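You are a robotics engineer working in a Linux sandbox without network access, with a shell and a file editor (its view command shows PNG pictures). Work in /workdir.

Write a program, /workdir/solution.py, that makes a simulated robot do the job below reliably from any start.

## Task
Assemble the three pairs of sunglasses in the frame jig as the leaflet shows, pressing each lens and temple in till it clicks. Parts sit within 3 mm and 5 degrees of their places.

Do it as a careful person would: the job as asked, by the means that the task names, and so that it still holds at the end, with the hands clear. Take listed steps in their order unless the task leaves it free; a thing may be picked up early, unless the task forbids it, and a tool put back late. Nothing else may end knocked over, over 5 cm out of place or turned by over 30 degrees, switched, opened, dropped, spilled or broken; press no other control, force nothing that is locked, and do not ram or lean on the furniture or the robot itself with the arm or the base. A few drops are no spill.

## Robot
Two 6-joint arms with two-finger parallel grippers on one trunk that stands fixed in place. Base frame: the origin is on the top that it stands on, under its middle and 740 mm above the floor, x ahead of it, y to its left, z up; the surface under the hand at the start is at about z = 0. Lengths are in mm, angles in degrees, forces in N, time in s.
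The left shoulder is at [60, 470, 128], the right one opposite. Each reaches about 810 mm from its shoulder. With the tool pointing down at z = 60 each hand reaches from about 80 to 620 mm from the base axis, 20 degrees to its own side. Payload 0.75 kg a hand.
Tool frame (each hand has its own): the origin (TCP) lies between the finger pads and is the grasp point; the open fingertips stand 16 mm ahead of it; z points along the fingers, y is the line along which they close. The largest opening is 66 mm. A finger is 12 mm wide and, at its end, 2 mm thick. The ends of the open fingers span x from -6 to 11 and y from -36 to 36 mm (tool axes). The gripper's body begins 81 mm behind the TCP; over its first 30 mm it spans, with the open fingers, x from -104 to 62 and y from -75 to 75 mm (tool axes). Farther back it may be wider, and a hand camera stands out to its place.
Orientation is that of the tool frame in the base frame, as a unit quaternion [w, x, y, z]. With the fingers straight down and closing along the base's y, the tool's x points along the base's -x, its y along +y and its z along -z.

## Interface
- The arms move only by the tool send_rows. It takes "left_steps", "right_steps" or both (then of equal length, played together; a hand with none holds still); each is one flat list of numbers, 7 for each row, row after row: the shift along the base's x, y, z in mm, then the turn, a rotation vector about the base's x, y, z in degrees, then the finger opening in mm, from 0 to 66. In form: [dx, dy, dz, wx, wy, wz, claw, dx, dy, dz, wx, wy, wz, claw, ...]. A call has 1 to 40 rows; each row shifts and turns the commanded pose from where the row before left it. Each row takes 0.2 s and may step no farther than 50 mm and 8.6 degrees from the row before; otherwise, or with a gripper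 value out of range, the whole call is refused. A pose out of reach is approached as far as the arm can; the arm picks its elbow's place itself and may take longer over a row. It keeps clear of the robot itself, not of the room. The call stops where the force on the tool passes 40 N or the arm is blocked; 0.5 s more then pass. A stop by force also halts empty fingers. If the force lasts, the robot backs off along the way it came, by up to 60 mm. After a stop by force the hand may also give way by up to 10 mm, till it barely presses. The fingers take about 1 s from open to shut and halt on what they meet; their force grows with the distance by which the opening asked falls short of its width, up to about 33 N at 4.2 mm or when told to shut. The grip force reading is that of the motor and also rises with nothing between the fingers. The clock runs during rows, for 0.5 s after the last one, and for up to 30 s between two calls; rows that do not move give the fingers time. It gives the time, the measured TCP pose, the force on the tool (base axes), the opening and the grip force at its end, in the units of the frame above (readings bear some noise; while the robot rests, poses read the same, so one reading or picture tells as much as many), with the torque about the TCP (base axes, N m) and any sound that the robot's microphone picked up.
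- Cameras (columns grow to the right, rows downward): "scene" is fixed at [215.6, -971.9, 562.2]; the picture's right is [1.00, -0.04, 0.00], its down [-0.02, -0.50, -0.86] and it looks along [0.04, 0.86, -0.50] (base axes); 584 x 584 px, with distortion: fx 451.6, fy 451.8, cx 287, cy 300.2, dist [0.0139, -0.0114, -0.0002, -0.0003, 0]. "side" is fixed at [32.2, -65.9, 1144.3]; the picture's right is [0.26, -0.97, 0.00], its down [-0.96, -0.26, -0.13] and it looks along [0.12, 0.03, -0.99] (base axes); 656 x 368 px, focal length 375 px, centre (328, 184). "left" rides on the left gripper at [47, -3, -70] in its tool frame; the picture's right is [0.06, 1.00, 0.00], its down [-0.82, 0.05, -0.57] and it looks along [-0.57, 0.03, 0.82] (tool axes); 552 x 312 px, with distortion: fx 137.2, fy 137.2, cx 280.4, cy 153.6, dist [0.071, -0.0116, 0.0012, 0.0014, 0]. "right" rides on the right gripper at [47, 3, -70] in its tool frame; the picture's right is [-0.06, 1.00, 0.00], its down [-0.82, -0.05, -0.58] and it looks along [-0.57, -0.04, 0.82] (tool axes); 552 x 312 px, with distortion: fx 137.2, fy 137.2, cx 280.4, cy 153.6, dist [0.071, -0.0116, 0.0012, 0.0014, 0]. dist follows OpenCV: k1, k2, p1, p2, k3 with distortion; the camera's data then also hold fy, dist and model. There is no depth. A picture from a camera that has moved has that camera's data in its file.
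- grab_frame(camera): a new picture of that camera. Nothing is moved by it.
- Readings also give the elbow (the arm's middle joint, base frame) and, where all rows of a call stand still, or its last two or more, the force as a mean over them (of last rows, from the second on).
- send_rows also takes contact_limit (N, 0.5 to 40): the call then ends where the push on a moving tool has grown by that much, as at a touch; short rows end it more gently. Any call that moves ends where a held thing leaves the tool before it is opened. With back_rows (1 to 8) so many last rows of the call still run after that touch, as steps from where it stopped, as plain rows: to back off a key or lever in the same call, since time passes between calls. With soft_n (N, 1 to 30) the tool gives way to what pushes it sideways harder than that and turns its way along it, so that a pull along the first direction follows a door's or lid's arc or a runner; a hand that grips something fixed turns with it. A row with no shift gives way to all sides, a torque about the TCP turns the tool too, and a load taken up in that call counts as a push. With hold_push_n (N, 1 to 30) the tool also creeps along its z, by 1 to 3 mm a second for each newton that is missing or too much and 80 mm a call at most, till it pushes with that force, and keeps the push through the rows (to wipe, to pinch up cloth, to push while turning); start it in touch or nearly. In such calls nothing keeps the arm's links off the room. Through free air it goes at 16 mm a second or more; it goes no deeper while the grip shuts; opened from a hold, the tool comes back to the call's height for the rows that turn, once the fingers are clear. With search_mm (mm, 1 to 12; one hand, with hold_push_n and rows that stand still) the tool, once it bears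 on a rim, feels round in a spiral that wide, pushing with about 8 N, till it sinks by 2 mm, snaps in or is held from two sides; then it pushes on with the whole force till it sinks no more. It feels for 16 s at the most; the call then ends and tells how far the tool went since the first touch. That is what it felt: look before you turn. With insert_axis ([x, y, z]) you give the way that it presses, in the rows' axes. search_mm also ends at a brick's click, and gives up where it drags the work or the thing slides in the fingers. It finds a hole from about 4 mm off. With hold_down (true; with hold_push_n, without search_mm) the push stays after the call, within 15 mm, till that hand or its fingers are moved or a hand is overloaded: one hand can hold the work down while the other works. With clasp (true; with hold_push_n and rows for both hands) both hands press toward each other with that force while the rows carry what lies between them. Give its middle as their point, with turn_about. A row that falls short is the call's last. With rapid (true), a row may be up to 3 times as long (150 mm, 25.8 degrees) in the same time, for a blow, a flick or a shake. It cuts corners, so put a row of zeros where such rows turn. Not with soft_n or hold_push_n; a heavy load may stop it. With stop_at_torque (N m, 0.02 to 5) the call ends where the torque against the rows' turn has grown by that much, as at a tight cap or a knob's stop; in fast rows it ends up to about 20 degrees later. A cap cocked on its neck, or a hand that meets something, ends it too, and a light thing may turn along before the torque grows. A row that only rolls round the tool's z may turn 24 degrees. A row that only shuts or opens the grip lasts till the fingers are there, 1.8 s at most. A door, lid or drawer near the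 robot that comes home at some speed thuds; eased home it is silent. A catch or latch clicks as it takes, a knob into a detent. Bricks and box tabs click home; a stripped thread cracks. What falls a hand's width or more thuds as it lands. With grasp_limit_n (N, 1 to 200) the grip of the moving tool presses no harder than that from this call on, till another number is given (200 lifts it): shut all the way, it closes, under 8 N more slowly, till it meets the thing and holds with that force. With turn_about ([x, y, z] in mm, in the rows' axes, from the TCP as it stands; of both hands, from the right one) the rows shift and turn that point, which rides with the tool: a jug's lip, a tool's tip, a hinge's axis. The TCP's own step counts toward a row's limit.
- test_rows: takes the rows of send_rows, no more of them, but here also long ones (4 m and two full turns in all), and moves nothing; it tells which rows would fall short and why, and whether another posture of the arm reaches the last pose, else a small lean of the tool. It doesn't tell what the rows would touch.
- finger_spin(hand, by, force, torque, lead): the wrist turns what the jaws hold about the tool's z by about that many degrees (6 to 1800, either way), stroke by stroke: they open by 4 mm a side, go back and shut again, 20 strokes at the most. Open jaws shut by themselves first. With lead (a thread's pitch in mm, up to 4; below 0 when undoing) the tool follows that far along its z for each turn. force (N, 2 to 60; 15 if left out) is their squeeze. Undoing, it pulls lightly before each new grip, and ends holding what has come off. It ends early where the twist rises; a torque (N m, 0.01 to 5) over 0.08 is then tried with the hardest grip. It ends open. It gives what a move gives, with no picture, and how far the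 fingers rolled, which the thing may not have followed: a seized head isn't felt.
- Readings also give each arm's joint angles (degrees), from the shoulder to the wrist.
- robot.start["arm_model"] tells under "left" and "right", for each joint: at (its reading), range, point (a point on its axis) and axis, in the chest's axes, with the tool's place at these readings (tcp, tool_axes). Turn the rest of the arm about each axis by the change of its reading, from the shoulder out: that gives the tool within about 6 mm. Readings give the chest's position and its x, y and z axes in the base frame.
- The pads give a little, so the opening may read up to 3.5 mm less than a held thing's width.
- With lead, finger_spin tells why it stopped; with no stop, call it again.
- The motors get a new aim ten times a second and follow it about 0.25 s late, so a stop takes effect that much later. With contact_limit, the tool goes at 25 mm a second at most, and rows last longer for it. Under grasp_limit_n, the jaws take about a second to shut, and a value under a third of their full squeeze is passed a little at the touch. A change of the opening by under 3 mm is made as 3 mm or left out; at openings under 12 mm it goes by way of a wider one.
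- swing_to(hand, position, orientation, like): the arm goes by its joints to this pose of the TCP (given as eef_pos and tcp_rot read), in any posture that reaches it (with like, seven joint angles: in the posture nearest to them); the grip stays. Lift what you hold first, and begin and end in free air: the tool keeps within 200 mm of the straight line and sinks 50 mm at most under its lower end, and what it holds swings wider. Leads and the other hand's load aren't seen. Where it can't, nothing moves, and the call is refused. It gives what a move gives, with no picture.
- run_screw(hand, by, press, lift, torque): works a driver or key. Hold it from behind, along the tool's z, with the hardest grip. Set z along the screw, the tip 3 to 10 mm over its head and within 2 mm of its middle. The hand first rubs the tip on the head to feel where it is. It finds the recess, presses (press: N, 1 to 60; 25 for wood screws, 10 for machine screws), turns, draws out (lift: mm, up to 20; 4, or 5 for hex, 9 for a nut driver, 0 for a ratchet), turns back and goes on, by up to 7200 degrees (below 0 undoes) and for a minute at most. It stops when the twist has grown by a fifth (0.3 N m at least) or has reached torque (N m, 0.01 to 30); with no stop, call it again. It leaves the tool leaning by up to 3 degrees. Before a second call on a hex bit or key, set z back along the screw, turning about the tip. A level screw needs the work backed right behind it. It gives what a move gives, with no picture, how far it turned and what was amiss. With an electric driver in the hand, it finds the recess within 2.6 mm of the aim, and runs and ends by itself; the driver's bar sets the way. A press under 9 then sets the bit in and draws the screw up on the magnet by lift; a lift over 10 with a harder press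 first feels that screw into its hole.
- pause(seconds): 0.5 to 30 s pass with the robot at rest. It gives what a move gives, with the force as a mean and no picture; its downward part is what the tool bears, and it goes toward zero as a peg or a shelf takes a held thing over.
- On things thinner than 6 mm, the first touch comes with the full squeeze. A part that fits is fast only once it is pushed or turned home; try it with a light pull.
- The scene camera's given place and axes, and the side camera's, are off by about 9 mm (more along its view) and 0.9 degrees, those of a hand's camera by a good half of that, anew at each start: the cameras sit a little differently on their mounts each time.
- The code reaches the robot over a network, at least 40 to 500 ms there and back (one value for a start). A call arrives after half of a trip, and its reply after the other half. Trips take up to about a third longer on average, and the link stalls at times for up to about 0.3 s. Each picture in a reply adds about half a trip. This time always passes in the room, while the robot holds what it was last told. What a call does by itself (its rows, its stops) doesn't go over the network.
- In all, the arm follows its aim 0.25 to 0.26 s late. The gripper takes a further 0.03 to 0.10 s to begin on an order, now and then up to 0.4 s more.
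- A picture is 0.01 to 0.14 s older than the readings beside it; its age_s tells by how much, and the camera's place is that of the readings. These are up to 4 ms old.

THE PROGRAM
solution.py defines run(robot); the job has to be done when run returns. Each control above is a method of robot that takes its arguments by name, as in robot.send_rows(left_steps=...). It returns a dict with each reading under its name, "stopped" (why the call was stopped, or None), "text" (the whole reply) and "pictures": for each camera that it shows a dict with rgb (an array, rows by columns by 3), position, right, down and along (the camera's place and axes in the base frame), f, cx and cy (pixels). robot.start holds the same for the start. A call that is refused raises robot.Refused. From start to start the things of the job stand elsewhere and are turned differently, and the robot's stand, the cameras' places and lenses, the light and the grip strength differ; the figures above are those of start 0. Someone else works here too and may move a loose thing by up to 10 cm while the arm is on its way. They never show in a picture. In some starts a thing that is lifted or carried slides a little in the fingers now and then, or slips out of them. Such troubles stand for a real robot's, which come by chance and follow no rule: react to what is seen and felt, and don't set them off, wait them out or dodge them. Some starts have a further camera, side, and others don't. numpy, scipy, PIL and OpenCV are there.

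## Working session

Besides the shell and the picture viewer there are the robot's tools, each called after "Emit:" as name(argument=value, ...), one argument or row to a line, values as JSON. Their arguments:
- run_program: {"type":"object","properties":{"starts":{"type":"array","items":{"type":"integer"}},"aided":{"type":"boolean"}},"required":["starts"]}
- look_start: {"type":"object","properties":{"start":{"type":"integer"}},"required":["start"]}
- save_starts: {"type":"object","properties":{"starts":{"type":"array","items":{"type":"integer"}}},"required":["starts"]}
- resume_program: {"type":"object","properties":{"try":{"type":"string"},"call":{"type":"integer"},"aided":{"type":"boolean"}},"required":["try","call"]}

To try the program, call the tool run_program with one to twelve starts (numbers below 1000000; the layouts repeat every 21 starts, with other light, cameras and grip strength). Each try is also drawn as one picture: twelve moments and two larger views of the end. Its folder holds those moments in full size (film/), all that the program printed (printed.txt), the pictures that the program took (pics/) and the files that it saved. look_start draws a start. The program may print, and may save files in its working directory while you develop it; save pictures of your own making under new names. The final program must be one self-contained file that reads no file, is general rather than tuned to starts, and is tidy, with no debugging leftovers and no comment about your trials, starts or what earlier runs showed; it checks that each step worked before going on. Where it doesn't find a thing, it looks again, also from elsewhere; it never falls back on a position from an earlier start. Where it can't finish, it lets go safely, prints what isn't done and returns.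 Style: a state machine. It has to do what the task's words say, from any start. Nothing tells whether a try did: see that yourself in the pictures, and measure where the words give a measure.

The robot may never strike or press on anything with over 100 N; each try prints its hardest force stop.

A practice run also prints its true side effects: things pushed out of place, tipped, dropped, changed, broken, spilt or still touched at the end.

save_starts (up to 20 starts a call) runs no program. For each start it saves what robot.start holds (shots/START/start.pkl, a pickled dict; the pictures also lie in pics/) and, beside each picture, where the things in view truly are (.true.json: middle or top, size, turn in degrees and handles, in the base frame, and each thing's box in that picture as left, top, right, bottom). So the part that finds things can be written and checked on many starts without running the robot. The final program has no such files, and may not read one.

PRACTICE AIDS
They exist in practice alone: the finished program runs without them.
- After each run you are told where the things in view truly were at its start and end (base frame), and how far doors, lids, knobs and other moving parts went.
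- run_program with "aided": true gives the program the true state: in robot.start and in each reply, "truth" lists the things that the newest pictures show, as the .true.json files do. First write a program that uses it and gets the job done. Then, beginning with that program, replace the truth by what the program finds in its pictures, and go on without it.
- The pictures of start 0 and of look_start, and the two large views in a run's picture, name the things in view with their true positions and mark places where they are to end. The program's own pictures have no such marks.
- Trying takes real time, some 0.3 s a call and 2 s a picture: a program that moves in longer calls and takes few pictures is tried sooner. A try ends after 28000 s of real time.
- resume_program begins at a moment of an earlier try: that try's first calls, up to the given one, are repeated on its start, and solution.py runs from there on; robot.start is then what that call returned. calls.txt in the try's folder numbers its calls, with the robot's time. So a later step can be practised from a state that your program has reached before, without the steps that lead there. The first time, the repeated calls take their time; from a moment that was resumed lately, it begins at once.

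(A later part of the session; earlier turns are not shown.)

Emit:
run_program(
  starts=[0,1,2,3,4,5,6,7,8,9,10],
  aided=true,
)

```text
start 0: the program ran to its end; ended at 224 s after 132 calls; force stops 0; side effects: none; picture: runs/033_start0/film.png
truly, at the start (base frame, mm): black sunglass front middle [256.0, 337.0, 16.0], turned 17.0 degrees; brown sunglass front middle [348.0, -28.0, 22.0], turned 28.0 degrees; red sunglass front middle [319.0, 95.0, 24.0], turned -21.0 degrees; green left-hand lens middle [430.0, -143.0, 25.0], turned -90.0 degrees; green right-hand lens middle [430.0, -217.0, 25.0], turned -90.0 degrees; orange left-hand lens middle [278.0, -143.0, 25.0], turned -90.0 degrees; orange right-hand lens middle [278.0, -217.0, 25.0], turned -90.0 degrees; grey left-hand lens middle [354.0, -143.0, 25.0], turned -90.0 degrees; grey right-hand lens middle [354.0, -217.0, 25.0], turned -90.0 degrees; black left-hand plug-in temple middle [110.0, -263.0, 4.0], turned -69.0 degrees; black right-hand plug-in temple middle [515.0, -427.0, 3.0], turned -87.0 degrees; brown left-hand plug-in temple middle [589.0, -312.0, 4.0], turned -61.0 degrees; brown right-hand plug-in temple middle [192.0, -120.0, 3.0], turned -80.0 degrees; red left-hand plug-in temple middle [267.0, -455.0, 4.0], turned -86.0 degrees; red right-hand plug-in temple middle [486.0, -351.0, 4.0], turned -19.0 degrees; front rest middle [336.0, 248.0, 9.0], turned -91.0 degrees
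truly, at the end (base frame, mm): black sunglass front middle [256.0, 337.0, 16.0], turned 17.0 degrees; brown sunglass front middle [348.0, -28.0, 22.0], turned 28.0 degrees; red sunglass front middle [319.0, 95.0, 24.0], turned -21.0 degrees; green left-hand lens middle [430.0, -143.0, 25.0], turned -90.0 degrees; green right-hand lens middle [430.0, -217.0, 25.0], turned -90.0 degrees; orange left-hand lens middle [278.0, -143.0, 25.0], turned -90.0 degrees; orange right-hand lens middle [278.0, -217.0, 25.0], turned -90.0 degrees; grey left-hand lens middle [354.0, -143.0, 25.0], turned -90.0 degrees; grey right-hand lens middle [354.0, -217.0, 25.0], turned -90.0 degrees; black left-hand plug-in temple middle [110.0, -263.0, 4.0], turned -69.0 degrees; black right-hand plug-in temple middle [515.0, -427.0, 3.0], turned -87.0 degrees; brown left-hand plug-in temple middle [589.0, -312.0, 4.0], turned -61.0 degrees; brown right-hand plug-in temple middle [192.0, -120.0, 3.0], turned -80.0 degrees; red left-hand plug-in temple middle [267.0, -455.0, 4.0], turned -86.0 degrees; red right-hand plug-in temple middle [486.0, -351.0, 4.0], turned -19.0 degrees; temple holder middle [375.0, -322.0, 17.0], turned -90.0 degrees

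start 1: the program ran to its end; ended at 143 s after 85 calls; force stops 0; side effects: none; picture: runs/033_start1/film.png
truly, at the start (base frame, mm): black sunglass front middle [201.0, 43.0, 6.0], turned -98.0 degrees; brown sunglass front middle [230.0, 237.0, 10.0], turned 113.0 degrees; red sunglass front middle [322.0, 81.0, 21.0], turned -89.0 degrees; green left-hand lens middle [430.0, -193.0, 25.0], turned -90.0 degrees; green right-hand lens middle [430.0, -267.0, 25.0], turned -90.0 degrees; orange left-hand lens middle [278.0, -193.0, 25.0], turned -90.0 degrees; orange right-hand lens middle [278.0, -267.0, 25.0], turned -90.0 degrees; grey left-hand lens middle [354.0, -193.0, 25.0], turned -90.0 degrees; grey right-hand lens middle [354.0, -267.0, 25.0], turned -90.0 degrees; black left-hand plug-in temple middle [288.0, -459.0, 4.0], turned 37.0 degrees; black right-hand plug-in temple middle [606.0, -361.0, 3.0], turned 133.0 degrees; brown left-hand plug-in temple middle [220.0, -390.0, 4.0], turned 110.0 degrees; brown right-hand plug-in temple middle [283.0, -483.0, 2.0], turned -93.0 degrees; red left-hand plug-in temple middle [231.0, -100.0, 7.0], turned -68.0 degrees; red right-hand plug-in temple middle [94.0, -134.0, 3.0], turned -56.0 degrees; cotton mop middle [415.0, 440.0, 9.0], turned -90.0 degrees
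truly, at the end (base frame, mm): black sunglass front middle [201.0, 43.0, 6.0], turned -98.0 degrees; brown sunglass front middle [230.0, 237.0, 10.0], turned 113.0 degrees; red sunglass front middle [322.0, 81.0, 21.0], turned -89.0 degrees; green left-hand lens middle [430.0, -193.0, 25.0], turned -90.0 degrees; green right-hand lens middle [430.0, -267.0, 25.0], turned -90.0 degrees; orange left-hand lens middle [278.0, -193.0, 25.0], turned -90.0 degrees; orange right-hand lens middle [278.0, -267.0, 25.0], turned -90.0 degrees; grey left-hand lens middle [354.0, -193.0, 25.0], turned -90.0 degrees; grey right-hand lens middle [354.0, -267.0, 25.0], turned -90.0 degrees; black left-hand plug-in temple middle [288.0, -459.0, 4.0], turned 37.0 degrees; black right-hand plug-in temple middle [606.0, -361.0, 3.0], turned 133.0 degrees; brown left-hand plug-in temple middle [220.0, -390.0, 4.0], turned 110.0 degrees; brown right-hand plug-in temple middle [283.0, -483.0, 2.0], turned -93.0 degrees; red left-hand plug-in temple middle [231.0, -100.0, 7.0], turned -68.0 degrees; red right-hand plug-in temple middle [94.0, -134.0, 3.0], turned -56.0 degrees; temple holder middle [375.0, -372.0, 17.0], turned -90.0 degrees

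start 2: the program ran to its end; ended at 191 s after 119 calls; force stops 1, the hardest at 40 N; side effects: none; picture: runs/033_start2/film.png
truly, at the start (base frame, mm): black sunglass front middle [339.0, 246.0, 24.0], turned 82.0 degrees; brown sunglass front middle [469.0, 316.0, 16.0], turned 171.0 degrees; red sunglass front middle [376.0, -41.0, 23.0], turned -165.0 degrees; green left-hand lens middle [430.0, -143.0, 25.0], turned -90.0 degrees; green right-hand lens middle [430.0, -217.0, 25.0], turned -90.0 degrees; orange left-hand lens middle [278.0, -143.0, 25.0], turned -90.0 degrees; orange right-hand lens middle [278.0, -217.0, 25.0], turned -90.0 degrees; grey left-hand lens middle [354.0, -143.0, 25.0], turned -90.0 degrees; grey right-hand lens middle [354.0, -217.0, 25.0], turned -90.0 degrees; black left-hand plug-in temple middle [352.0, -419.0, 3.0], turned 145.0 degrees; black right-hand plug-in temple middle [311.0, -377.0, 3.0], turned -112.0 degrees; brown left-hand plug-in temple middle [515.0, -276.0, 4.0], turned -60.0 degrees; brown right-hand plug-in temple middle [222.0, -85.0, 3.0], turned 177.0 degrees; red left-hand plug-in temple middle [609.0, -347.0, 4.0], turned -68.0 degrees; red right-hand plug-in temple middle [164.0, -319.0, 3.0], turned -150.0 degrees; temple holder middle [375.0, -322.0, 17.0], turned -90.0 degrees
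truly, at the end (base frame, mm): black sunglass front middle [339.0, 246.0, 24.0], turned 82.0 degrees; brown sunglass front middle [469.0, 316.0, 16.0], turned 171.0 degrees; red sunglass front middle [376.0, -41.0, 23.0], turned -165.0 degrees; green left-hand lens middle [430.0, -143.0, 25.0], turned -90.0 degrees; green right-hand lens middle [430.0, -217.0, 25.0], turned -90.0 degrees; orange left-hand lens middle [278.0, -143.0, 25.0], turned -90.0 degrees; orange right-hand lens middle [278.0, -217.0, 25.0], turned -90.0 degrees; grey left-hand lens middle [354.0, -143.0, 25.0], turned -90.0 degrees; grey right-hand lens middle [354.0, -217.0, 25.0], turned -90.0 degrees; black left-hand plug-in temple middle [352.0, -419.0, 3.0], turned 145.0 degrees; black right-hand plug-in temple middle [311.0, -377.0, 3.0], turned -112.0 degrees; brown left-hand plug-in temple middle [515.0, -276.0, 4.0], turned -60.0 degrees; brown right-hand plug-in temple middle [222.0, -85.0, 3.0], turned 177.0 degrees; red left-hand plug-in temple middle [609.0, -347.0, 4.0], turned -68.0 degrees; red right-hand plug-in temple middle [164.0, -319.0, 3.0], turned -150.0 degrees; temple holder middle [375.0, -322.0, 17.0], turned -90.0 degrees

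start 3: the program ran to its end; ended at 257 s after 132 calls; force stops 0; side effects: none; picture: runs/033_start3/film.png
truly, at the start (base frame, mm): black sunglass front middle [311.0, -18.0, 18.0], turned 175.0 degrees; brown sunglass front middle [328.0, 274.0, 23.0], turned -180.0 degrees; red sunglass front middle [293.0, 81.0, 24.0], turned 179.0 degrees; green left-hand lens middle [397.0, -138.0, 25.0], turned -85.0 degrees; green right-hand lens middle [404.0, -211.0, 25.0], turned -85.0 degrees; orange left-hand lens middle [246.0, -151.0, 25.0], turned -85.0 degrees; orange right-hand lens middle [252.0, -225.0, 25.0], turned -85.0 degrees; grey left-hand lens middle [322.0, -145.0, 25.0], turned -85.0 degrees; grey right-hand lens middle [328.0, -218.0, 25.0], turned -85.0 degrees; black left-hand plug-in temple middle [156.0, -301.0, 4.0], turned 64.0 degrees; black right-hand plug-in temple middle [413.0, -449.0, 3.0], turned 115.0 degrees; brown left-hand plug-in temple middle [552.0, -243.0, 4.0], turned -117.0 degrees; brown right-hand plug-in temple middle [393.0, -455.0, 12.0], turned 124.0 degrees; red left-hand plug-in temple middle [585.0, -316.0, 4.0], turned -30.0 degrees; red right-hand plug-in temple middle [552.0, -385.0, 3.0], turned 179.0 degrees; cotton mop middle [415.0, 490.0, 9.0], turned -90.0 degrees
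truly, at the end (base frame, mm): black sunglass front middle [311.0, -18.0, 18.0], turned 175.0 degrees; brown sunglass front middle [328.0, 274.0, 23.0], turned -180.0 degrees; red sunglass front middle [293.0, 81.0, 24.0], turned 179.0 degrees; green left-hand lens middle [397.0, -138.0, 25.0], turned -85.0 degrees; green right-hand lens middle [404.0, -211.0, 25.0], turned -85.0 degrees; orange left-hand lens middle [246.0, -151.0, 25.0], turned -85.0 degrees; orange right-hand lens middle [252.0, -225.0, 25.0], turned -85.0 degrees; grey left-hand lens middle [322.0, -145.0, 25.0], turned -85.0 degrees; grey right-hand lens middle [328.0, -218.0, 25.0], turned -85.0 degrees; black left-hand plug-in temple middle [156.0, -301.0, 4.0], turned 64.0 degrees; black right-hand plug-in temple middle [413.0, -449.0, 3.0], turned 115.0 degrees; brown left-hand plug-in temple middle [552.0, -243.0, 4.0], turned -117.0 degrees; brown right-hand plug-in temple middle [393.0, -455.0, 12.0], turned 124.0 degrees; red left-hand plug-in temple middle [585.0, -316.0, 4.0], turned -30.0 degrees; red right-hand plug-in temple middle [552.0, -385.0, 3.0], turned 179.0 degrees; new felt wheel middle [305.0, 540.0, 10.0], turned -90.0 degrees

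start 4: the program ran to its end; ended at 191 s after 127 calls; force stops 1, the hardest at 58 N; side effects: none; picture: runs/033_start4/film.png
truly, at the start (base frame, mm): black sunglass front middle [331.0, 19.0, 18.0], turned -156.0 degrees; brown sunglass front middle [352.0, 169.0, 23.0], turned 139.0 degrees; red sunglass front middle [112.0, 248.0, 15.0], turned 152.0 degrees; green left-hand lens middle [430.0, -143.0, 25.0], turned -90.0 degrees; green right-hand lens middle [430.0, -217.0, 25.0], turned -90.0 degrees; orange left-hand lens middle [278.0, -143.0, 25.0], turned -90.0 degrees; orange right-hand lens middle [278.0, -217.0, 25.0], turned -90.0 degrees; grey left-hand lens middle [354.0, -143.0, 25.0], turned -90.0 degrees; grey right-hand lens middle [354.0, -217.0, 25.0], turned -90.0 degrees; black left-hand plug-in temple middle [547.0, -368.0, 4.0], turned 100.0 degrees; black right-hand plug-in temple middle [346.0, -448.0, 3.0], turned -85.0 degrees; brown left-hand plug-in temple middle [129.0, -111.0, 4.0], turned -60.0 degrees; brown right-hand plug-in temple middle [209.0, -317.0, 3.0], turned -45.0 degrees; red left-hand plug-in temple middle [111.0, -290.0, 4.0], turned 72.0 degrees; red right-hand plug-in temple middle [192.0, -365.0, 3.0], turned 150.0 degrees; cotton mop middle [415.0, 490.0, 9.0], turned -90.0 degrees
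truly, at the end (base frame, mm): black sunglass front middle [331.0, 19.0, 18.0], turned -156.0 degrees; brown sunglass front middle [352.0, 169.0, 23.0], turned 139.0 degrees; red sunglass front middle [112.0, 248.0, 15.0], turned 152.0 degrees; green left-hand lens middle [430.0, -143.0, 25.0], turned -90.0 degrees; green right-hand lens middle [430.0, -217.0, 25.0], turned -90.0 degrees; orange left-hand lens middle [278.0, -143.0, 25.0], turned -90.0 degrees; orange right-hand lens middle [278.0, -217.0, 25.0], turned -90.0 degrees; grey left-hand lens middle [354.0, -143.0, 25.0], turned -90.0 degrees; grey right-hand lens middle [354.0, -217.0, 25.0], turned -90.0 degrees; black left-hand plug-in temple middle [547.0, -368.0, 4.0], turned 100.0 degrees; black right-hand plug-in temple middle [346.0, -448.0, 3.0], turned -85.0 degrees; brown left-hand plug-in temple middle [129.0, -111.0, 4.0], turned -60.0 degrees; brown right-hand plug-in temple middle [209.0, -317.0, 3.0], turned -45.0 degrees; red left-hand plug-in temple middle [111.0, -290.0, 4.0], turned 72.0 degrees; red right-hand plug-in temple middle [194.0, -348.0, 3.0], turned 150.0 degrees; lens rest middle [355.0, -180.0, 12.0], turned -90.0 degrees

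start 5: the program ran to its end; ended at 239 s after 132 calls; force stops 0; side effects: none; picture: runs/033_start5/film.png
truly, at the start (base frame, mm): black sunglass front middle [331.0, 372.0, 19.0], turned 114.0 degrees; brown sunglass front middle [182.0, 87.0, 13.0], turned -161.0 degrees; red sunglass front middle [235.0, 339.0, 21.0], turned 125.0 degrees; green left-hand lens middle [427.0, -148.0, 25.0], turned -90.0 degrees; green right-hand lens middle [427.0, -221.0, 25.0], turned -90.0 degrees; orange left-hand lens middle [275.0, -148.0, 25.0], turned -90.0 degrees; orange right-hand lens middle [275.0, -222.0, 25.0], turned -90.0 degrees; grey left-hand lens middle [351.0, -148.0, 25.0], turned -90.0 degrees; grey right-hand lens middle [351.0, -221.0, 25.0], turned -90.0 degrees; black left-hand plug-in temple middle [568.0, -267.0, 4.0], turned -78.0 degrees; black right-hand plug-in temple middle [268.0, -391.0, 3.0], turned 67.0 degrees; brown left-hand plug-in temple middle [195.0, -121.0, 4.0], turned -38.0 degrees; brown right-hand plug-in temple middle [477.0, -401.0, 3.0], turned -112.0 degrees; red left-hand plug-in temple middle [105.0, -278.0, 4.0], turned -89.0 degrees; red right-hand plug-in temple middle [278.0, -445.0, 5.0], turned 122.0 degrees; temple holder middle [375.0, -322.0, 17.0], turned -90.0 degrees
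truly, at the end (base frame, mm): black sunglass front middle [331.0, 372.0, 19.0], turned 114.0 degrees; brown sunglass front middle [182.0, 87.0, 13.0], turned -161.0 degrees; red sunglass front middle [235.0, 339.0, 21.0], turned 125.0 degrees; green left-hand lens middle [427.0, -148.0, 25.0], turned -90.0 degrees; green right-hand lens middle [427.0, -221.0, 25.0], turned -90.0 degrees; orange left-hand lens middle [275.0, -148.0, 25.0], turned -90.0 degrees; orange right-hand lens middle [275.0, -222.0, 25.0], turned -90.0 degrees; grey left-hand lens middle [351.0, -148.0, 25.0], turned -90.0 degrees; grey right-hand lens middle [351.0, -221.0, 25.0], turned -90.0 degrees; black left-hand plug-in temple middle [568.0, -267.0, 4.0], turned -78.0 degrees; black right-hand plug-in temple middle [268.0, -391.0, 3.0], turned 67.0 degrees; brown left-hand plug-in temple middle [195.0, -121.0, 4.0], turned -38.0 degrees; brown right-hand plug-in temple middle [477.0, -401.0, 3.0], turned -112.0 degrees; red left-hand plug-in temple middle [105.0, -278.0, 4.0], turned -89.0 degrees; red right-hand plug-in temple middle [278.0, -445.0, 5.0], turned 122.0 degrees; temple holder middle [375.0, -322.0, 17.0], turned -90.0 degrees

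start 6: the program ran to its end; ended at 221 s after 125 calls; force stops 1, the hardest at 50 N; side effects: none; picture: runs/033_start6/film.png
truly, at the start (base frame, mm): black sunglass front middle [376.0, 14.0, 18.0], turned 58.0 degrees; brown sunglass front middle [363.0, 322.0, 23.0], turned 101.0 degrees; red sunglass front middle [202.0, 273.0, 6.0], turned 121.0 degrees; green left-hand lens middle [430.0, -143.0, 25.0], turned -90.0 degrees; green right-hand lens middle [430.0, -217.0, 25.0], turned -90.0 degrees; orange left-hand lens middle [278.0, -143.0, 25.0], turned -90.0 degrees; orange right-hand lens middle [278.0, -217.0, 25.0], turned -90.0 degrees; grey left-hand lens middle [354.0, -143.0, 25.0], turned -90.0 degrees; grey right-hand lens middle [354.0, -217.0, 25.0], turned -90.0 degrees; black left-hand plug-in temple middle [170.0, -191.0, 4.0], turned 175.0 degrees; black right-hand plug-in temple middle [454.0, -418.0, 3.0], turned -148.0 degrees; brown left-hand plug-in temple middle [282.0, -417.0, 5.0], turned 9.0 degrees; brown right-hand plug-in temple middle [520.0, -269.0, 2.0], turned 30.0 degrees; red left-hand plug-in temple middle [539.0, -265.0, 5.0], turned -29.0 degrees; red right-hand plug-in temple middle [205.0, -348.0, 5.0], turned 64.0 degrees; temple holder middle [375.0, -322.0, 17.0], turned -90.0 degrees
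truly, at the end (base frame, mm): black sunglass front middle [376.0, 14.0, 18.0], turned 58.0 degrees; brown sunglass front middle [363.0, 322.0, 23.0], turned 101.0 degrees; red sunglass front middle [202.0, 273.0, 6.0], turned 121.0 degrees; green left-hand lens middle [430.0, -143.0, 25.0], turned -90.0 degrees; green right-hand lens middle [430.0, -217.0, 25.0], turned -90.0 degrees; orange left-hand lens middle [278.0, -143.0, 25.0], turned -90.0 degrees; orange right-hand lens middle [278.0, -217.0, 25.0], turned -90.0 degrees; grey left-hand lens middle [354.0, -143.0, 25.0], turned -90.0 degrees; grey right-hand lens middle [354.0, -217.0, 25.0], turned -90.0 degrees; black left-hand plug-in temple middle [170.0, -191.0, 4.0], turned 175.0 degrees; black right-hand plug-in temple middle [454.0, -418.0, 3.0], turned -148.0 degrees; brown left-hand plug-in temple middle [283.0, -417.0, 4.0], turned 10.0 degrees; brown right-hand plug-in temple middle [522.0, -269.0, 2.0], turned 33.0 degrees; red left-hand plug-in temple middle [539.0, -265.0, 5.0], turned -28.0 degrees; red right-hand plug-in temple middle [206.0, -346.0, 5.0], turned 65.0 degrees; temple holder middle [383.0, -318.0, 17.0], turned -93.0 degrees

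start 7: the program ran to its end; ended at 302 s after 132 calls; force stops 0; side effects: none; picture: runs/033_start7/film.png
truly, at the start (base frame, mm): black sunglass front middle [320.0, 26.0, 18.0], turned 41.0 degrees; brown sunglass front middle [430.0, 201.0, 24.0], turned 114.0 degrees; red sunglass front middle [208.0, 217.0, 15.0], turned -30.0 degrees; green left-hand lens middle [419.0, -127.0, 25.0], turned -90.0 degrees; green right-hand lens middle [419.0, -201.0, 25.0], turned -90.0 degrees; orange left-hand lens middle [267.0, -127.0, 25.0], turned -90.0 degrees; orange right-hand lens middle [267.0, -201.0, 25.0], turned -90.0 degrees; grey left-hand lens middle [343.0, -127.0, 25.0], turned -90.0 degrees; grey right-hand lens middle [343.0, -201.0, 25.0], turned -90.0 degrees; black left-hand plug-in temple middle [515.0, -259.0, 4.0], turned 166.0 degrees; black right-hand plug-in temple middle [436.0, -417.0, 3.0], turned 38.0 degrees; brown left-hand plug-in temple middle [195.0, -76.0, 8.0], turned -58.0 degrees; brown right-hand plug-in temple middle [541.0, -322.0, 4.0], turned 177.0 degrees; red left-hand plug-in temple middle [212.0, -417.0, 4.0], turned -175.0 degrees; red right-hand plug-in temple middle [113.0, -227.0, 3.0], turned 2.0 degrees; temple holder middle [375.0, -322.0, 17.0], turned -90.0 degrees
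truly, at the end (base frame, mm): black sunglass front middle [320.0, 26.0, 18.0], turned 41.0 degrees; brown sunglass front middle [430.0, 201.0, 24.0], turned 114.0 degrees; red sunglass front middle [208.0, 217.0, 15.0], turned -30.0 degrees; green left-hand lens middle [419.0, -127.0, 25.0], turned -90.0 degrees; green right-hand lens middle [419.0, -201.0, 25.0], turned -90.0 degrees; orange left-hand lens middle [267.0, -127.0, 25.0], turned -90.0 degrees; orange right-hand lens middle [267.0, -201.0, 25.0], turned -90.0 degrees; grey left-hand lens middle [343.0, -127.0, 25.0], turned -90.0 degrees; grey right-hand lens middle [343.0, -201.0, 25.0], turned -90.0 degrees; black left-hand plug-in temple middle [515.0, -259.0, 4.0], turned 166.0 degrees; black right-hand plug-in temple middle [436.0, -417.0, 3.0], turned 38.0 degrees; brown left-hand plug-in temple middle [195.0, -76.0, 8.0], turned -58.0 degrees; brown right-hand plug-in temple middle [541.0, -322.0, 4.0], turned 177.0 degrees; red left-hand plug-in temple middle [212.0, -417.0, 4.0], turned -175.0 degrees; red right-hand plug-in temple middle [113.0, -227.0, 3.0], turned 2.0 degrees; temple holder middle [375.0, -322.0, 17.0], turned -90.0 degrees

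start 8: the program ran to its end; ended at 275 s after 133 calls; force stops 0; side effects: none; picture: runs/033_start8/film.png
truly, at the start (base frame, mm): black sunglass front middle [202.0, 19.0, 13.0], turned 75.0 degrees; brown sunglass front middle [372.0, 183.0, 12.0], turned 176.0 degrees; red sunglass front middle [397.0, 66.0, 22.0], turned -172.0 degrees; green left-hand lens middle [386.0, -135.0, 25.0], turned -92.0 degrees; green right-hand lens middle [384.0, -209.0, 25.0], turned -92.0 degrees; orange left-hand lens middle [234.0, -131.0, 25.0], turned -92.0 degrees; orange right-hand lens middle [232.0, -204.0, 25.0], turned -92.0 degrees; grey left-hand lens middle [310.0, -133.0, 25.0], turned -92.0 degrees; grey right-hand lens middle [308.0, -207.0, 25.0], turned -92.0 degrees; black left-hand plug-in temple middle [492.0, -336.0, 6.0], turned 115.0 degrees; black right-hand plug-in temple middle [494.0, -269.0, 3.0], turned -15.0 degrees; brown left-hand plug-in temple middle [392.0, -422.0, 4.0], turned -105.0 degrees; brown right-hand plug-in temple middle [366.0, -308.0, 38.0], turned 53.0 degrees; red left-hand plug-in temple middle [199.0, -368.0, 4.0], turned 27.0 degrees; red right-hand plug-in temple middle [456.0, -367.0, 2.0], turned 159.0 degrees; temple holder middle [375.0, -322.0, 17.0], turned -90.0 degrees
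truly, at the end (base frame, mm): black sunglass front middle [202.0, 19.0, 13.0], turned 75.0 degrees; brown sunglass front middle [372.0, 183.0, 12.0], turned 176.0 degrees; red sunglass front middle [397.0, 66.0, 22.0], turned -172.0 degrees; green left-hand lens middle [386.0, -135.0, 25.0], turned -92.0 degrees; green right-hand lens middle [384.0, -209.0, 25.0], turned -92.0 degrees; orange left-hand lens middle [234.0, -131.0, 25.0], turned -92.0 degrees; orange right-hand lens middle [232.0, -204.0, 25.0], turned -92.0 degrees; grey left-hand lens middle [310.0, -133.0, 25.0], turned -92.0 degrees; grey right-hand lens middle [308.0, -207.0, 25.0], turned -92.0 degrees; black left-hand plug-in temple middle [492.0, -336.0, 6.0], turned 115.0 degrees; black right-hand plug-in temple middle [494.0, -269.0, 3.0], turned -15.0 degrees; brown left-hand plug-in temple middle [392.0, -422.0, 4.0], turned -105.0 degrees; brown right-hand plug-in temple middle [366.0, -308.0, 38.0], turned 53.0 degrees; red left-hand plug-in temple middle [199.0, -368.0, 4.0], turned 27.0 degrees; red right-hand plug-in temple middle [456.0, -367.0, 2.0], turned 159.0 degrees; new felt wheel middle [305.0, 540.0, 10.0], turned -90.0 degrees

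start 9: the program ran to its end; ended at 269 s after 132 calls; force stops 0; side effects: none; picture: runs/033_start9/film.png
truly, at the start (base frame, mm): black sunglass front middle [345.0, 27.0, 18.0], turned -28.0 degrees; brown sunglass front middle [415.0, 268.0, 24.0], turned -101.0 degrees; red sunglass front middle [312.0, 332.0, 24.0], turned -168.0 degrees; green left-hand lens middle [430.0, -143.0, 25.0], turned -90.0 degrees; green right-hand lens middle [430.0, -217.0, 25.0], turned -90.0 degrees; orange left-hand lens middle [278.0, -143.0, 25.0], turned -90.0 degrees; orange right-hand lens middle [278.0, -217.0, 25.0], turned -90.0 degrees; grey left-hand lens middle [354.0, -143.0, 25.0], turned -90.0 degrees; grey right-hand lens middle [354.0, -217.0, 25.0], turned -90.0 degrees; black left-hand plug-in temple middle [568.0, -283.0, 4.0], turned -167.0 degrees; black right-hand plug-in temple middle [512.0, -176.0, 3.0], turned 151.0 degrees; brown left-hand plug-in temple middle [481.0, -72.0, 4.0], turned 144.0 degrees; brown right-hand plug-in temple middle [166.0, -153.0, 3.0], turned 28.0 degrees; red left-hand plug-in temple middle [257.0, -421.0, 4.0], turned -152.0 degrees; red right-hand plug-in temple middle [192.0, -295.0, 3.0], turned 82.0 degrees; temple holder middle [375.0, -322.0, 17.0], turned -90.0 degrees
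truly, at the end (base frame, mm): black sunglass front middle [345.0, 27.0, 18.0], turned -28.0 degrees; brown sunglass front middle [415.0, 268.0, 24.0], turned -101.0 degrees; red sunglass front middle [312.0, 332.0, 24.0], turned -168.0 degrees; green left-hand lens middle [430.0, -143.0, 25.0], turned -90.0 degrees; green right-hand lens middle [430.0, -217.0, 25.0], turned -90.0 degrees; orange left-hand lens middle [278.0, -143.0, 25.0], turned -90.0 degrees; orange right-hand lens middle [278.0, -217.0, 25.0], turned -90.0 degrees; grey left-hand lens middle [354.0, -143.0, 25.0], turned -90.0 degrees; grey right-hand lens middle [354.0, -217.0, 25.0], turned -90.0 degrees; black left-hand plug-in temple middle [568.0, -283.0, 4.0], turned -167.0 degrees; black right-hand plug-in temple middle [512.0, -176.0, 3.0], turned 151.0 degrees; brown left-hand plug-in temple middle [481.0, -72.0, 4.0], turned 144.0 degrees; brown right-hand plug-in temple middle [166.0, -153.0, 3.0], turned 28.0 degrees; red left-hand plug-in temple middle [257.0, -421.0, 4.0], turned -152.0 degrees; red right-hand plug-in temple middle [192.0, -295.0, 3.0], turned 82.0 degrees; new felt wheel middle [305.0, 540.0, 10.0], turned -90.0 degrees

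start 10: the program ran to its end; ended at 242 s after 132 calls; force stops 0; side effects: none; picture: runs/033_start10/film.png
truly, at the start (base frame, mm): black sunglass front middle [283.0, 62.0, 22.0], turned -21.0 degrees; brown sunglass front middle [157.0, 255.0, 15.0], turned -87.0 degrees; red sunglass front middle [254.0, 345.0, 20.0], turned -82.0 degrees; green left-hand lens middle [383.0, -147.0, 25.0], turned -92.0 degrees; green right-hand lens middle [381.0, -221.0, 25.0], turned -92.0 degrees; orange left-hand lens middle [232.0, -143.0, 25.0], turned -92.0 degrees; orange right-hand lens middle [229.0, -216.0, 25.0], turned -92.0 degrees; grey left-hand lens middle [307.0, -145.0, 25.0], turned -92.0 degrees; grey right-hand lens middle [305.0, -218.0, 25.0], turned -92.0 degrees; black left-hand plug-in temple middle [103.0, -279.0, 4.0], turned 178.0 degrees; black right-hand plug-in temple middle [602.0, -292.0, 3.0], turned 10.0 degrees; brown left-hand plug-in temple middle [403.0, -86.0, 10.0], turned 101.0 degrees; brown right-hand plug-in temple middle [499.0, -410.0, 3.0], turned 43.0 degrees; red left-hand plug-in temple middle [304.0, -431.0, 4.0], turned -138.0 degrees; red right-hand plug-in temple middle [319.0, -348.0, 4.0], turned -87.0 degrees; temple holder middle [403.0, -319.0, 17.0], turned -92.0 degrees
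truly, at the end (base frame, mm): black sunglass front middle [329.0, 10.0, 18.0], turned -14.0 degrees; brown sunglass front middle [157.0, 255.0, 15.0], turned -87.0 degrees; red sunglass front middle [254.0, 345.0, 20.0], turned -82.0 degrees; green left-hand lens middle [383.0, -147.0, 25.0], turned -92.0 degrees; green right-hand lens middle [381.0, -221.0, 25.0], turned -92.0 degrees; orange left-hand lens middle [232.0, -143.0, 25.0], turned -92.0 degrees; orange right-hand lens middle [229.0, -216.0, 25.0], turned -92.0 degrees; grey left-hand lens middle [307.0, -145.0, 25.0], turned -92.0 degrees; grey right-hand lens middle [305.0, -218.0, 25.0], turned -92.0 degrees; black left-hand plug-in temple middle [103.0, -279.0, 4.0], turned 178.0 degrees; black right-hand plug-in temple middle [602.0, -292.0, 3.0], turned 10.0 degrees; brown left-hand plug-in temple middle [403.0, -86.0, 10.0], turned 101.0 degrees; brown right-hand plug-in temple middle [499.0, -410.0, 3.0], turned 43.0 degrees; red left-hand plug-in temple middle [304.0, -431.0, 4.0], turned -138.0 degrees; red right-hand plug-in temple middle [319.0, -348.0, 4.0], turned -87.0 degrees; new felt wheel middle [305.0, 540.0, 10.0], turned -90.0 degrees
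```

```bash
cd /workdir; for d in runs/033_*; do echo $d; grep -v -e cand -e '] part' $d/dev.txt | cut -c1-170; done
```

```text
runs/033_start0
[19] calibrated left 7 1.22 [ 0.   -0.09  0.64  2.53 -0.14 -0.56] [360.39  25.4   -0.43   0.     0.     0.64] [0.84, 0.89, 0.64, 0.7, 0.74, 0.82, 0.89]
[48] calibrated right 7 1.67 [ 0.   -0.26  0.64  2.35 -0.04 -1.08] [348.98  26.75  -2.08   0.     0.     0.38] [0.86, 0.89, 0.72, 0.83, 0.78, 0.85, 0.92]
[64] survey [21, 23, 25, 27, 29, 31, 50, 52, 54, 56, 58, 60, 62, 64] 5.61
[64] cpu 22.62
[69]    >> t=107.2 None the right wrist leant on something, up to 24 N
[71]    >> t=109.1 None the right wrist leant on something, up to 21 N
[120] tray [118, 120]
[132] cpu 26.38 t 223.8
runs/033_start1
[19] calibrated left 7 1.13 [ 0.   -0.22 -0.41 -1.08 -0.57 -1.14] [359.02 -32.64   1.14   0.     0.     0.29] [0.84, 0.89, 0.81, 0.9, 0.82, 0.87, 0.91]
[48] calibrated right 7 1.1 [ 0.   -0.28 -0.05  0.74 -1.07 -0.32] [359.53 -28.69   0.19   0.     0.    -0.33] [0.83, 0.86, 0.83, 0.84, 0.82, 0.84, 0.9]
[64] survey [21, 23, 25, 27, 29, 31, 50, 52, 54, 56, 58, 60, 62, 64] 6.04
[64] cpu 22.14
[85] setback 6 the right arm finds no free way
[85] setback 5 the right arm finds no free way
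[85] setback 3 the right arm finds no free way
[85] setback 7 the right arm finds no free way
[85] Traceback (most recent call last):
  File "solution.py", line 1352, in run
    print('tray',[s.n for s in close_ups(room,R,carry(room.fixtures['tray'][0],POSTS+[0,0,24]),170,2)])
                               ~~~~~~~~~^^^^^^^^^^^^^^^^^^^^^^^^^^^^^^^^^^^^^^^^^^^^^^^^^^^^^^^^^^^^^
  File "solution.py", line 1245, in close_ups
    room.go(arm, q)
    ~~~~~~~^^^^^^^^
  File "solution.py", line 1040, in go
    arm.travel(self.route(arm, arm.reach(goal) if goal.ndim == 2 else goal, skip))
               ~~~~~~~~~~^^^^^^^^^^^^^^^^^^^^^^^^^^^^^^^^^^^^^^^^^^^^^^^^^^^^^^^^
  File "solution.py", line 1037, in route
    raise Setback(f"the {arm.side} arm finds no free way")
<run_path>.Setback: the right arm finds no free way

[85] cpu 24.89 t 142.6
runs/033_start10
[19] calibrated left 7 1.22 [ 0.    0.15 -0.22  2.3  -1.29 -2.92] [366.59  25.6    0.01   0.     0.     0.82] [0.85, 0.85, 0.78, 0.79, 0.79, 0.87, 0.88]
[48] calibrated right 7 1.29 [ 0.   -0.05  0.15 -1.88  1.23  1.11] [357.12  15.7    0.14   0.     0.    -0.71] [0.79, 0.86, 0.81, 0.84, 0.78, 0.86, 0.87]
[64] survey [21, 23, 25, 27, 29, 31, 50, 52, 54, 56, 58, 60, 62, 64] 5.59
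[64] cpu 22.88
[116] tray [114, 116]
[132] cpu 26.54 t 241.6
runs/033_start2
[19] calibrated left 7 0.91 [ 0.    0.25 -0.34 -0.02  1.4  -1.56] [352.75  19.15  -0.17   0.     0.    -0.11] [0.83, 0.88, 0.82, 0.82, 0.81, 0.86, 0.9]
[48] calibrated right 7 1.12 [ 0.   -0.05  0.21 -0.23  1.1   1.13] [351.99  20.07  -0.14   0.     0.    -0.1 ] [0.83, 0.93, 0.89, 0.87, 0.82, 0.93, 0.95]
[64] survey [21, 23, 25, 27, 29, 31, 50, 52, 54, 56, 58, 60, 62, 64] 5.21
[64] cpu 21.9
[89]    >> t=135.7 stopped in row 4 (right hand): the force on the tool passed its limit at 40 N (the readings are from after the stop); the commanded pose is now the mea
[89] setback 5 the right arm was stopped on its way
[107] tray [105, 107]
[119] cpu 25.38 t 190.7
runs/033_start3
[19] calibrated left 7 1.58 [ 0.   -0.28 -0.01  0.31 -0.09  1.09] [358.58  21.26   0.56   0.     0.     0.71] [0.7, 0.75, 0.71, 0.81, 0.76, 0.74, 0.83]
[48] calibrated right 7 1.31 [ 0.   -0.54  0.17  1.82  0.9  -0.01] [348.63  23.78   0.4    0.     0.    -0.13] [0.76, 0.82, 0.69, 0.81, 0.8, 0.8, 0.83]
[64] survey [21, 23, 25, 27, 29, 31, 50, 52, 54, 56, 58, 60, 62, 64] 4.98
[64] cpu 21.58
[120] tray [118, 120]
[132] cpu 25.38 t 257.3
runs/033_start4
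[19] calibrated left 7 1.39 [ 0.   -0.42  0.15 -1.83 -2.07 -1.45] [358.06  16.21  -0.41   0.     0.    -0.27] [0.79, 0.86, 0.78, 0.86, 0.77, 0.82, 0.91]
[48] calibrated right 7 1.61 [ 0.    0.65 -0.37 -4.26 -0.44  1.97] [368.99  10.12  -0.42   0.     0.    -0.98] [0.77, 0.83, 0.73, 0.81, 0.76, 0.85, 0.9]
[64] survey [21, 23, 25, 27, 29, 31, 50, 52, 54, 56, 58, 60, 62, 64] 6.06
[64] cpu 22.47
[79]    >> t=120.2 None the right wrist leant on something, up to 10 N
[107]    >> t=158.8 stopped in row 8 (right hand): the force on the tool passed its limit at 58 N (the readings are from after the stop); the commanded pose is now the me
[107] setback 6 the right arm was stopped on its way
[111] tray [109, 111]
[127] cpu 26.61 t 190.9
runs/033_start5
[19] calibrated left 7 1.22 [ 0.   -0.1  -0.1  -1.82  0.74 -0.22] [350.18  15.21  -0.19   0.     0.    -0.24] [0.89, 0.91, 0.88, 0.91, 0.88, 0.93, 0.95]
[48] calibrated right 7 1.74 [ 0.    0.11 -0.15  0.61 -1.02  0.48] [358.65  21.36  -0.37   0.     0.     0.21] [0.88, 0.93, 0.85, 0.91, 0.88, 0.94, 0.94]
[64] survey [21, 23, 25, 27, 29, 31, 50, 52, 54, 56, 58, 60, 62, 64] 5.13
[64] cpu 22.68
[116] tray [114, 116]
[132] cpu 26.43 t 239.0
runs/033_start6
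[19] calibrated left 7 1.34 [ 0.    0.13  0.15  3.15 -0.41  1.35] [364.61  26.25   0.11   0.     0.     0.81] [0.78, 0.83, 0.79, 0.76, 0.73, 0.8, 0.82]
[48] calibrated right 7 1.15 [ 0.    0.04  0.18 -3.48 -0.66 -3.18] [366.42  12.25  -0.5    0.     0.    -1.13] [0.78, 0.79, 0.77, 0.79, 0.72, 0.83, 0.84]
[64] survey [21, 23, 25, 27, 29, 31, 50, 52, 54, 56, 58, 60, 62, 64] 5.55
[64] cpu 22.26
[97]    >> t=167.5 stopped in row 9 (right hand): the force on the tool passed its limit at 50 N (the readings are from after the stop); the commanded pose is now the mea
[97] setback 4 the right arm was stopped on its way
[109] tray [107, 109]
[125] cpu 25.82 t 220.5
runs/033_start7
[19] calibrated left 7 1.49 [ 0.    0.37 -0.16  0.85  1.14 -1.46] [354.22  20.27  -1.17   0.     0.     0.33] [0.65, 0.75, 0.61, 0.63, 0.68, 0.74, 0.86]
[48] calibrated right 7 1.09 [ 0.   -0.29  0.41  0.64  0.54  1.36] [350.86  21.21  -0.1    0.     0.     0.17] [0.84, 0.87, 0.76, 0.87, 0.84, 0.88, 0.92]
[64] survey [21, 23, 25, 27, 29, 31, 50, 52, 54, 56, 58, 60, 62, 64] 5.97
[64] cpu 22.69
[116] tray [114, 116]
[132] cpu 26.58 t 301.6
runs/033_start8
[19] calibrated left 7 1.44 [0.   0.17 0.28 2.57 2.79 0.4 ] [352.18  24.92  -0.5    0.     0.     0.86] [0.8, 0.86, 0.75, 0.79, 0.79, 0.83, 0.88]
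[48] calibrated right 7 0.8 [ 0.    0.4  -0.49 -3.24  0.44 -3.91] [365.79  12.16   0.54   0.     0.    -0.92] [0.82, 0.85, 0.74, 0.82, 0.85, 0.91, 0.84]
[64] survey [21, 23, 25, 27, 29, 31, 50, 52, 54, 56, 58, 60, 62, 64] 6.14
[64] cpu 22.34
[117] tray [115, 117]
[133] cpu 26.22 t 274.8
runs/033_start9
[19] calibrated left 7 1.11 [ 0.   -0.05 -0.01 -0.05 -0.96 -2.49] [359.57  19.45  -0.63   0.     0.     0.35] [0.85, 0.87, 0.74, 0.83, 0.81, 0.88, 0.93]
[48] calibrated right 7 1.43 [ 0.    0.17 -0.02 -2.01 -1.38 -1.79] [366.41  15.57  -0.37   0.     0.    -0.7 ] [0.8, 0.83, 0.8, 0.8, 0.8, 0.83, 0.87]
[64] survey [21, 23, 25, 27, 29, 31, 50, 52, 54, 56, 58, 60, 62, 64] 5.77
[64] cpu 22.85
[116] tray [114, 116]
[132] cpu 26.61 t 268.9
```

```bash
cd /workdir; ls; ls src; wc -l src/*
```

```text
G.pkl
__pycache__
al_005_start20.pkl
al_005_start5.pkl
ba.py
cal.pkl
dev.py
fing.pkl
fing1.py
fing2.py
fing3.py
fing4.py
fing80.pkl
fingx.pkl
front.pkl
geo.py
harness.py
jig3.py
jigmap.pkl
jigmap.py
jigmap2.py
kin1.py
lens.pkl
lib.py
m_front.py
m_lens.py
m_temple.py
m_temple2.py
mk.py
p1.py
p10.py
p2.py
p3.py
p4.py
p5.py
p6.py
p7.py
p8.py
p9.py
p_common.py
p_exp.py
p_ins.py
pics
runs
shots
solution.py
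src
src_v5
src_v6
start0
t1.py
t10.py
t11.py
t12.py
t13.py
t14.py
t15.py
t16.py
t17.py
t18.py
t19.py
t2.py
t20.py
t21.py
t22.py
t23.py
t24.py
t25.py
t26.py
t27.py
t28.py
t29.py
t3.py
t30.py
t4.py
t5.py
t6.py
t7.py
t8.py
t9.py
temple.pkl
temple2.pkl
util.py
v
views.pkl
a_geometry.py
b_models.py
c_vision.py
d_arm.py
e_calibration.py
f_room.py
g_finding.py
h_handling.py
  135 src/a_geometry.py
  149 src/b_models.py
  288 src/c_vision.py
  251 src/d_arm.py
   86 src/e_calibration.py
  135 src/f_room.py
  144 src/g_finding.py
   60 src/h_handling.py
 1248 total
```

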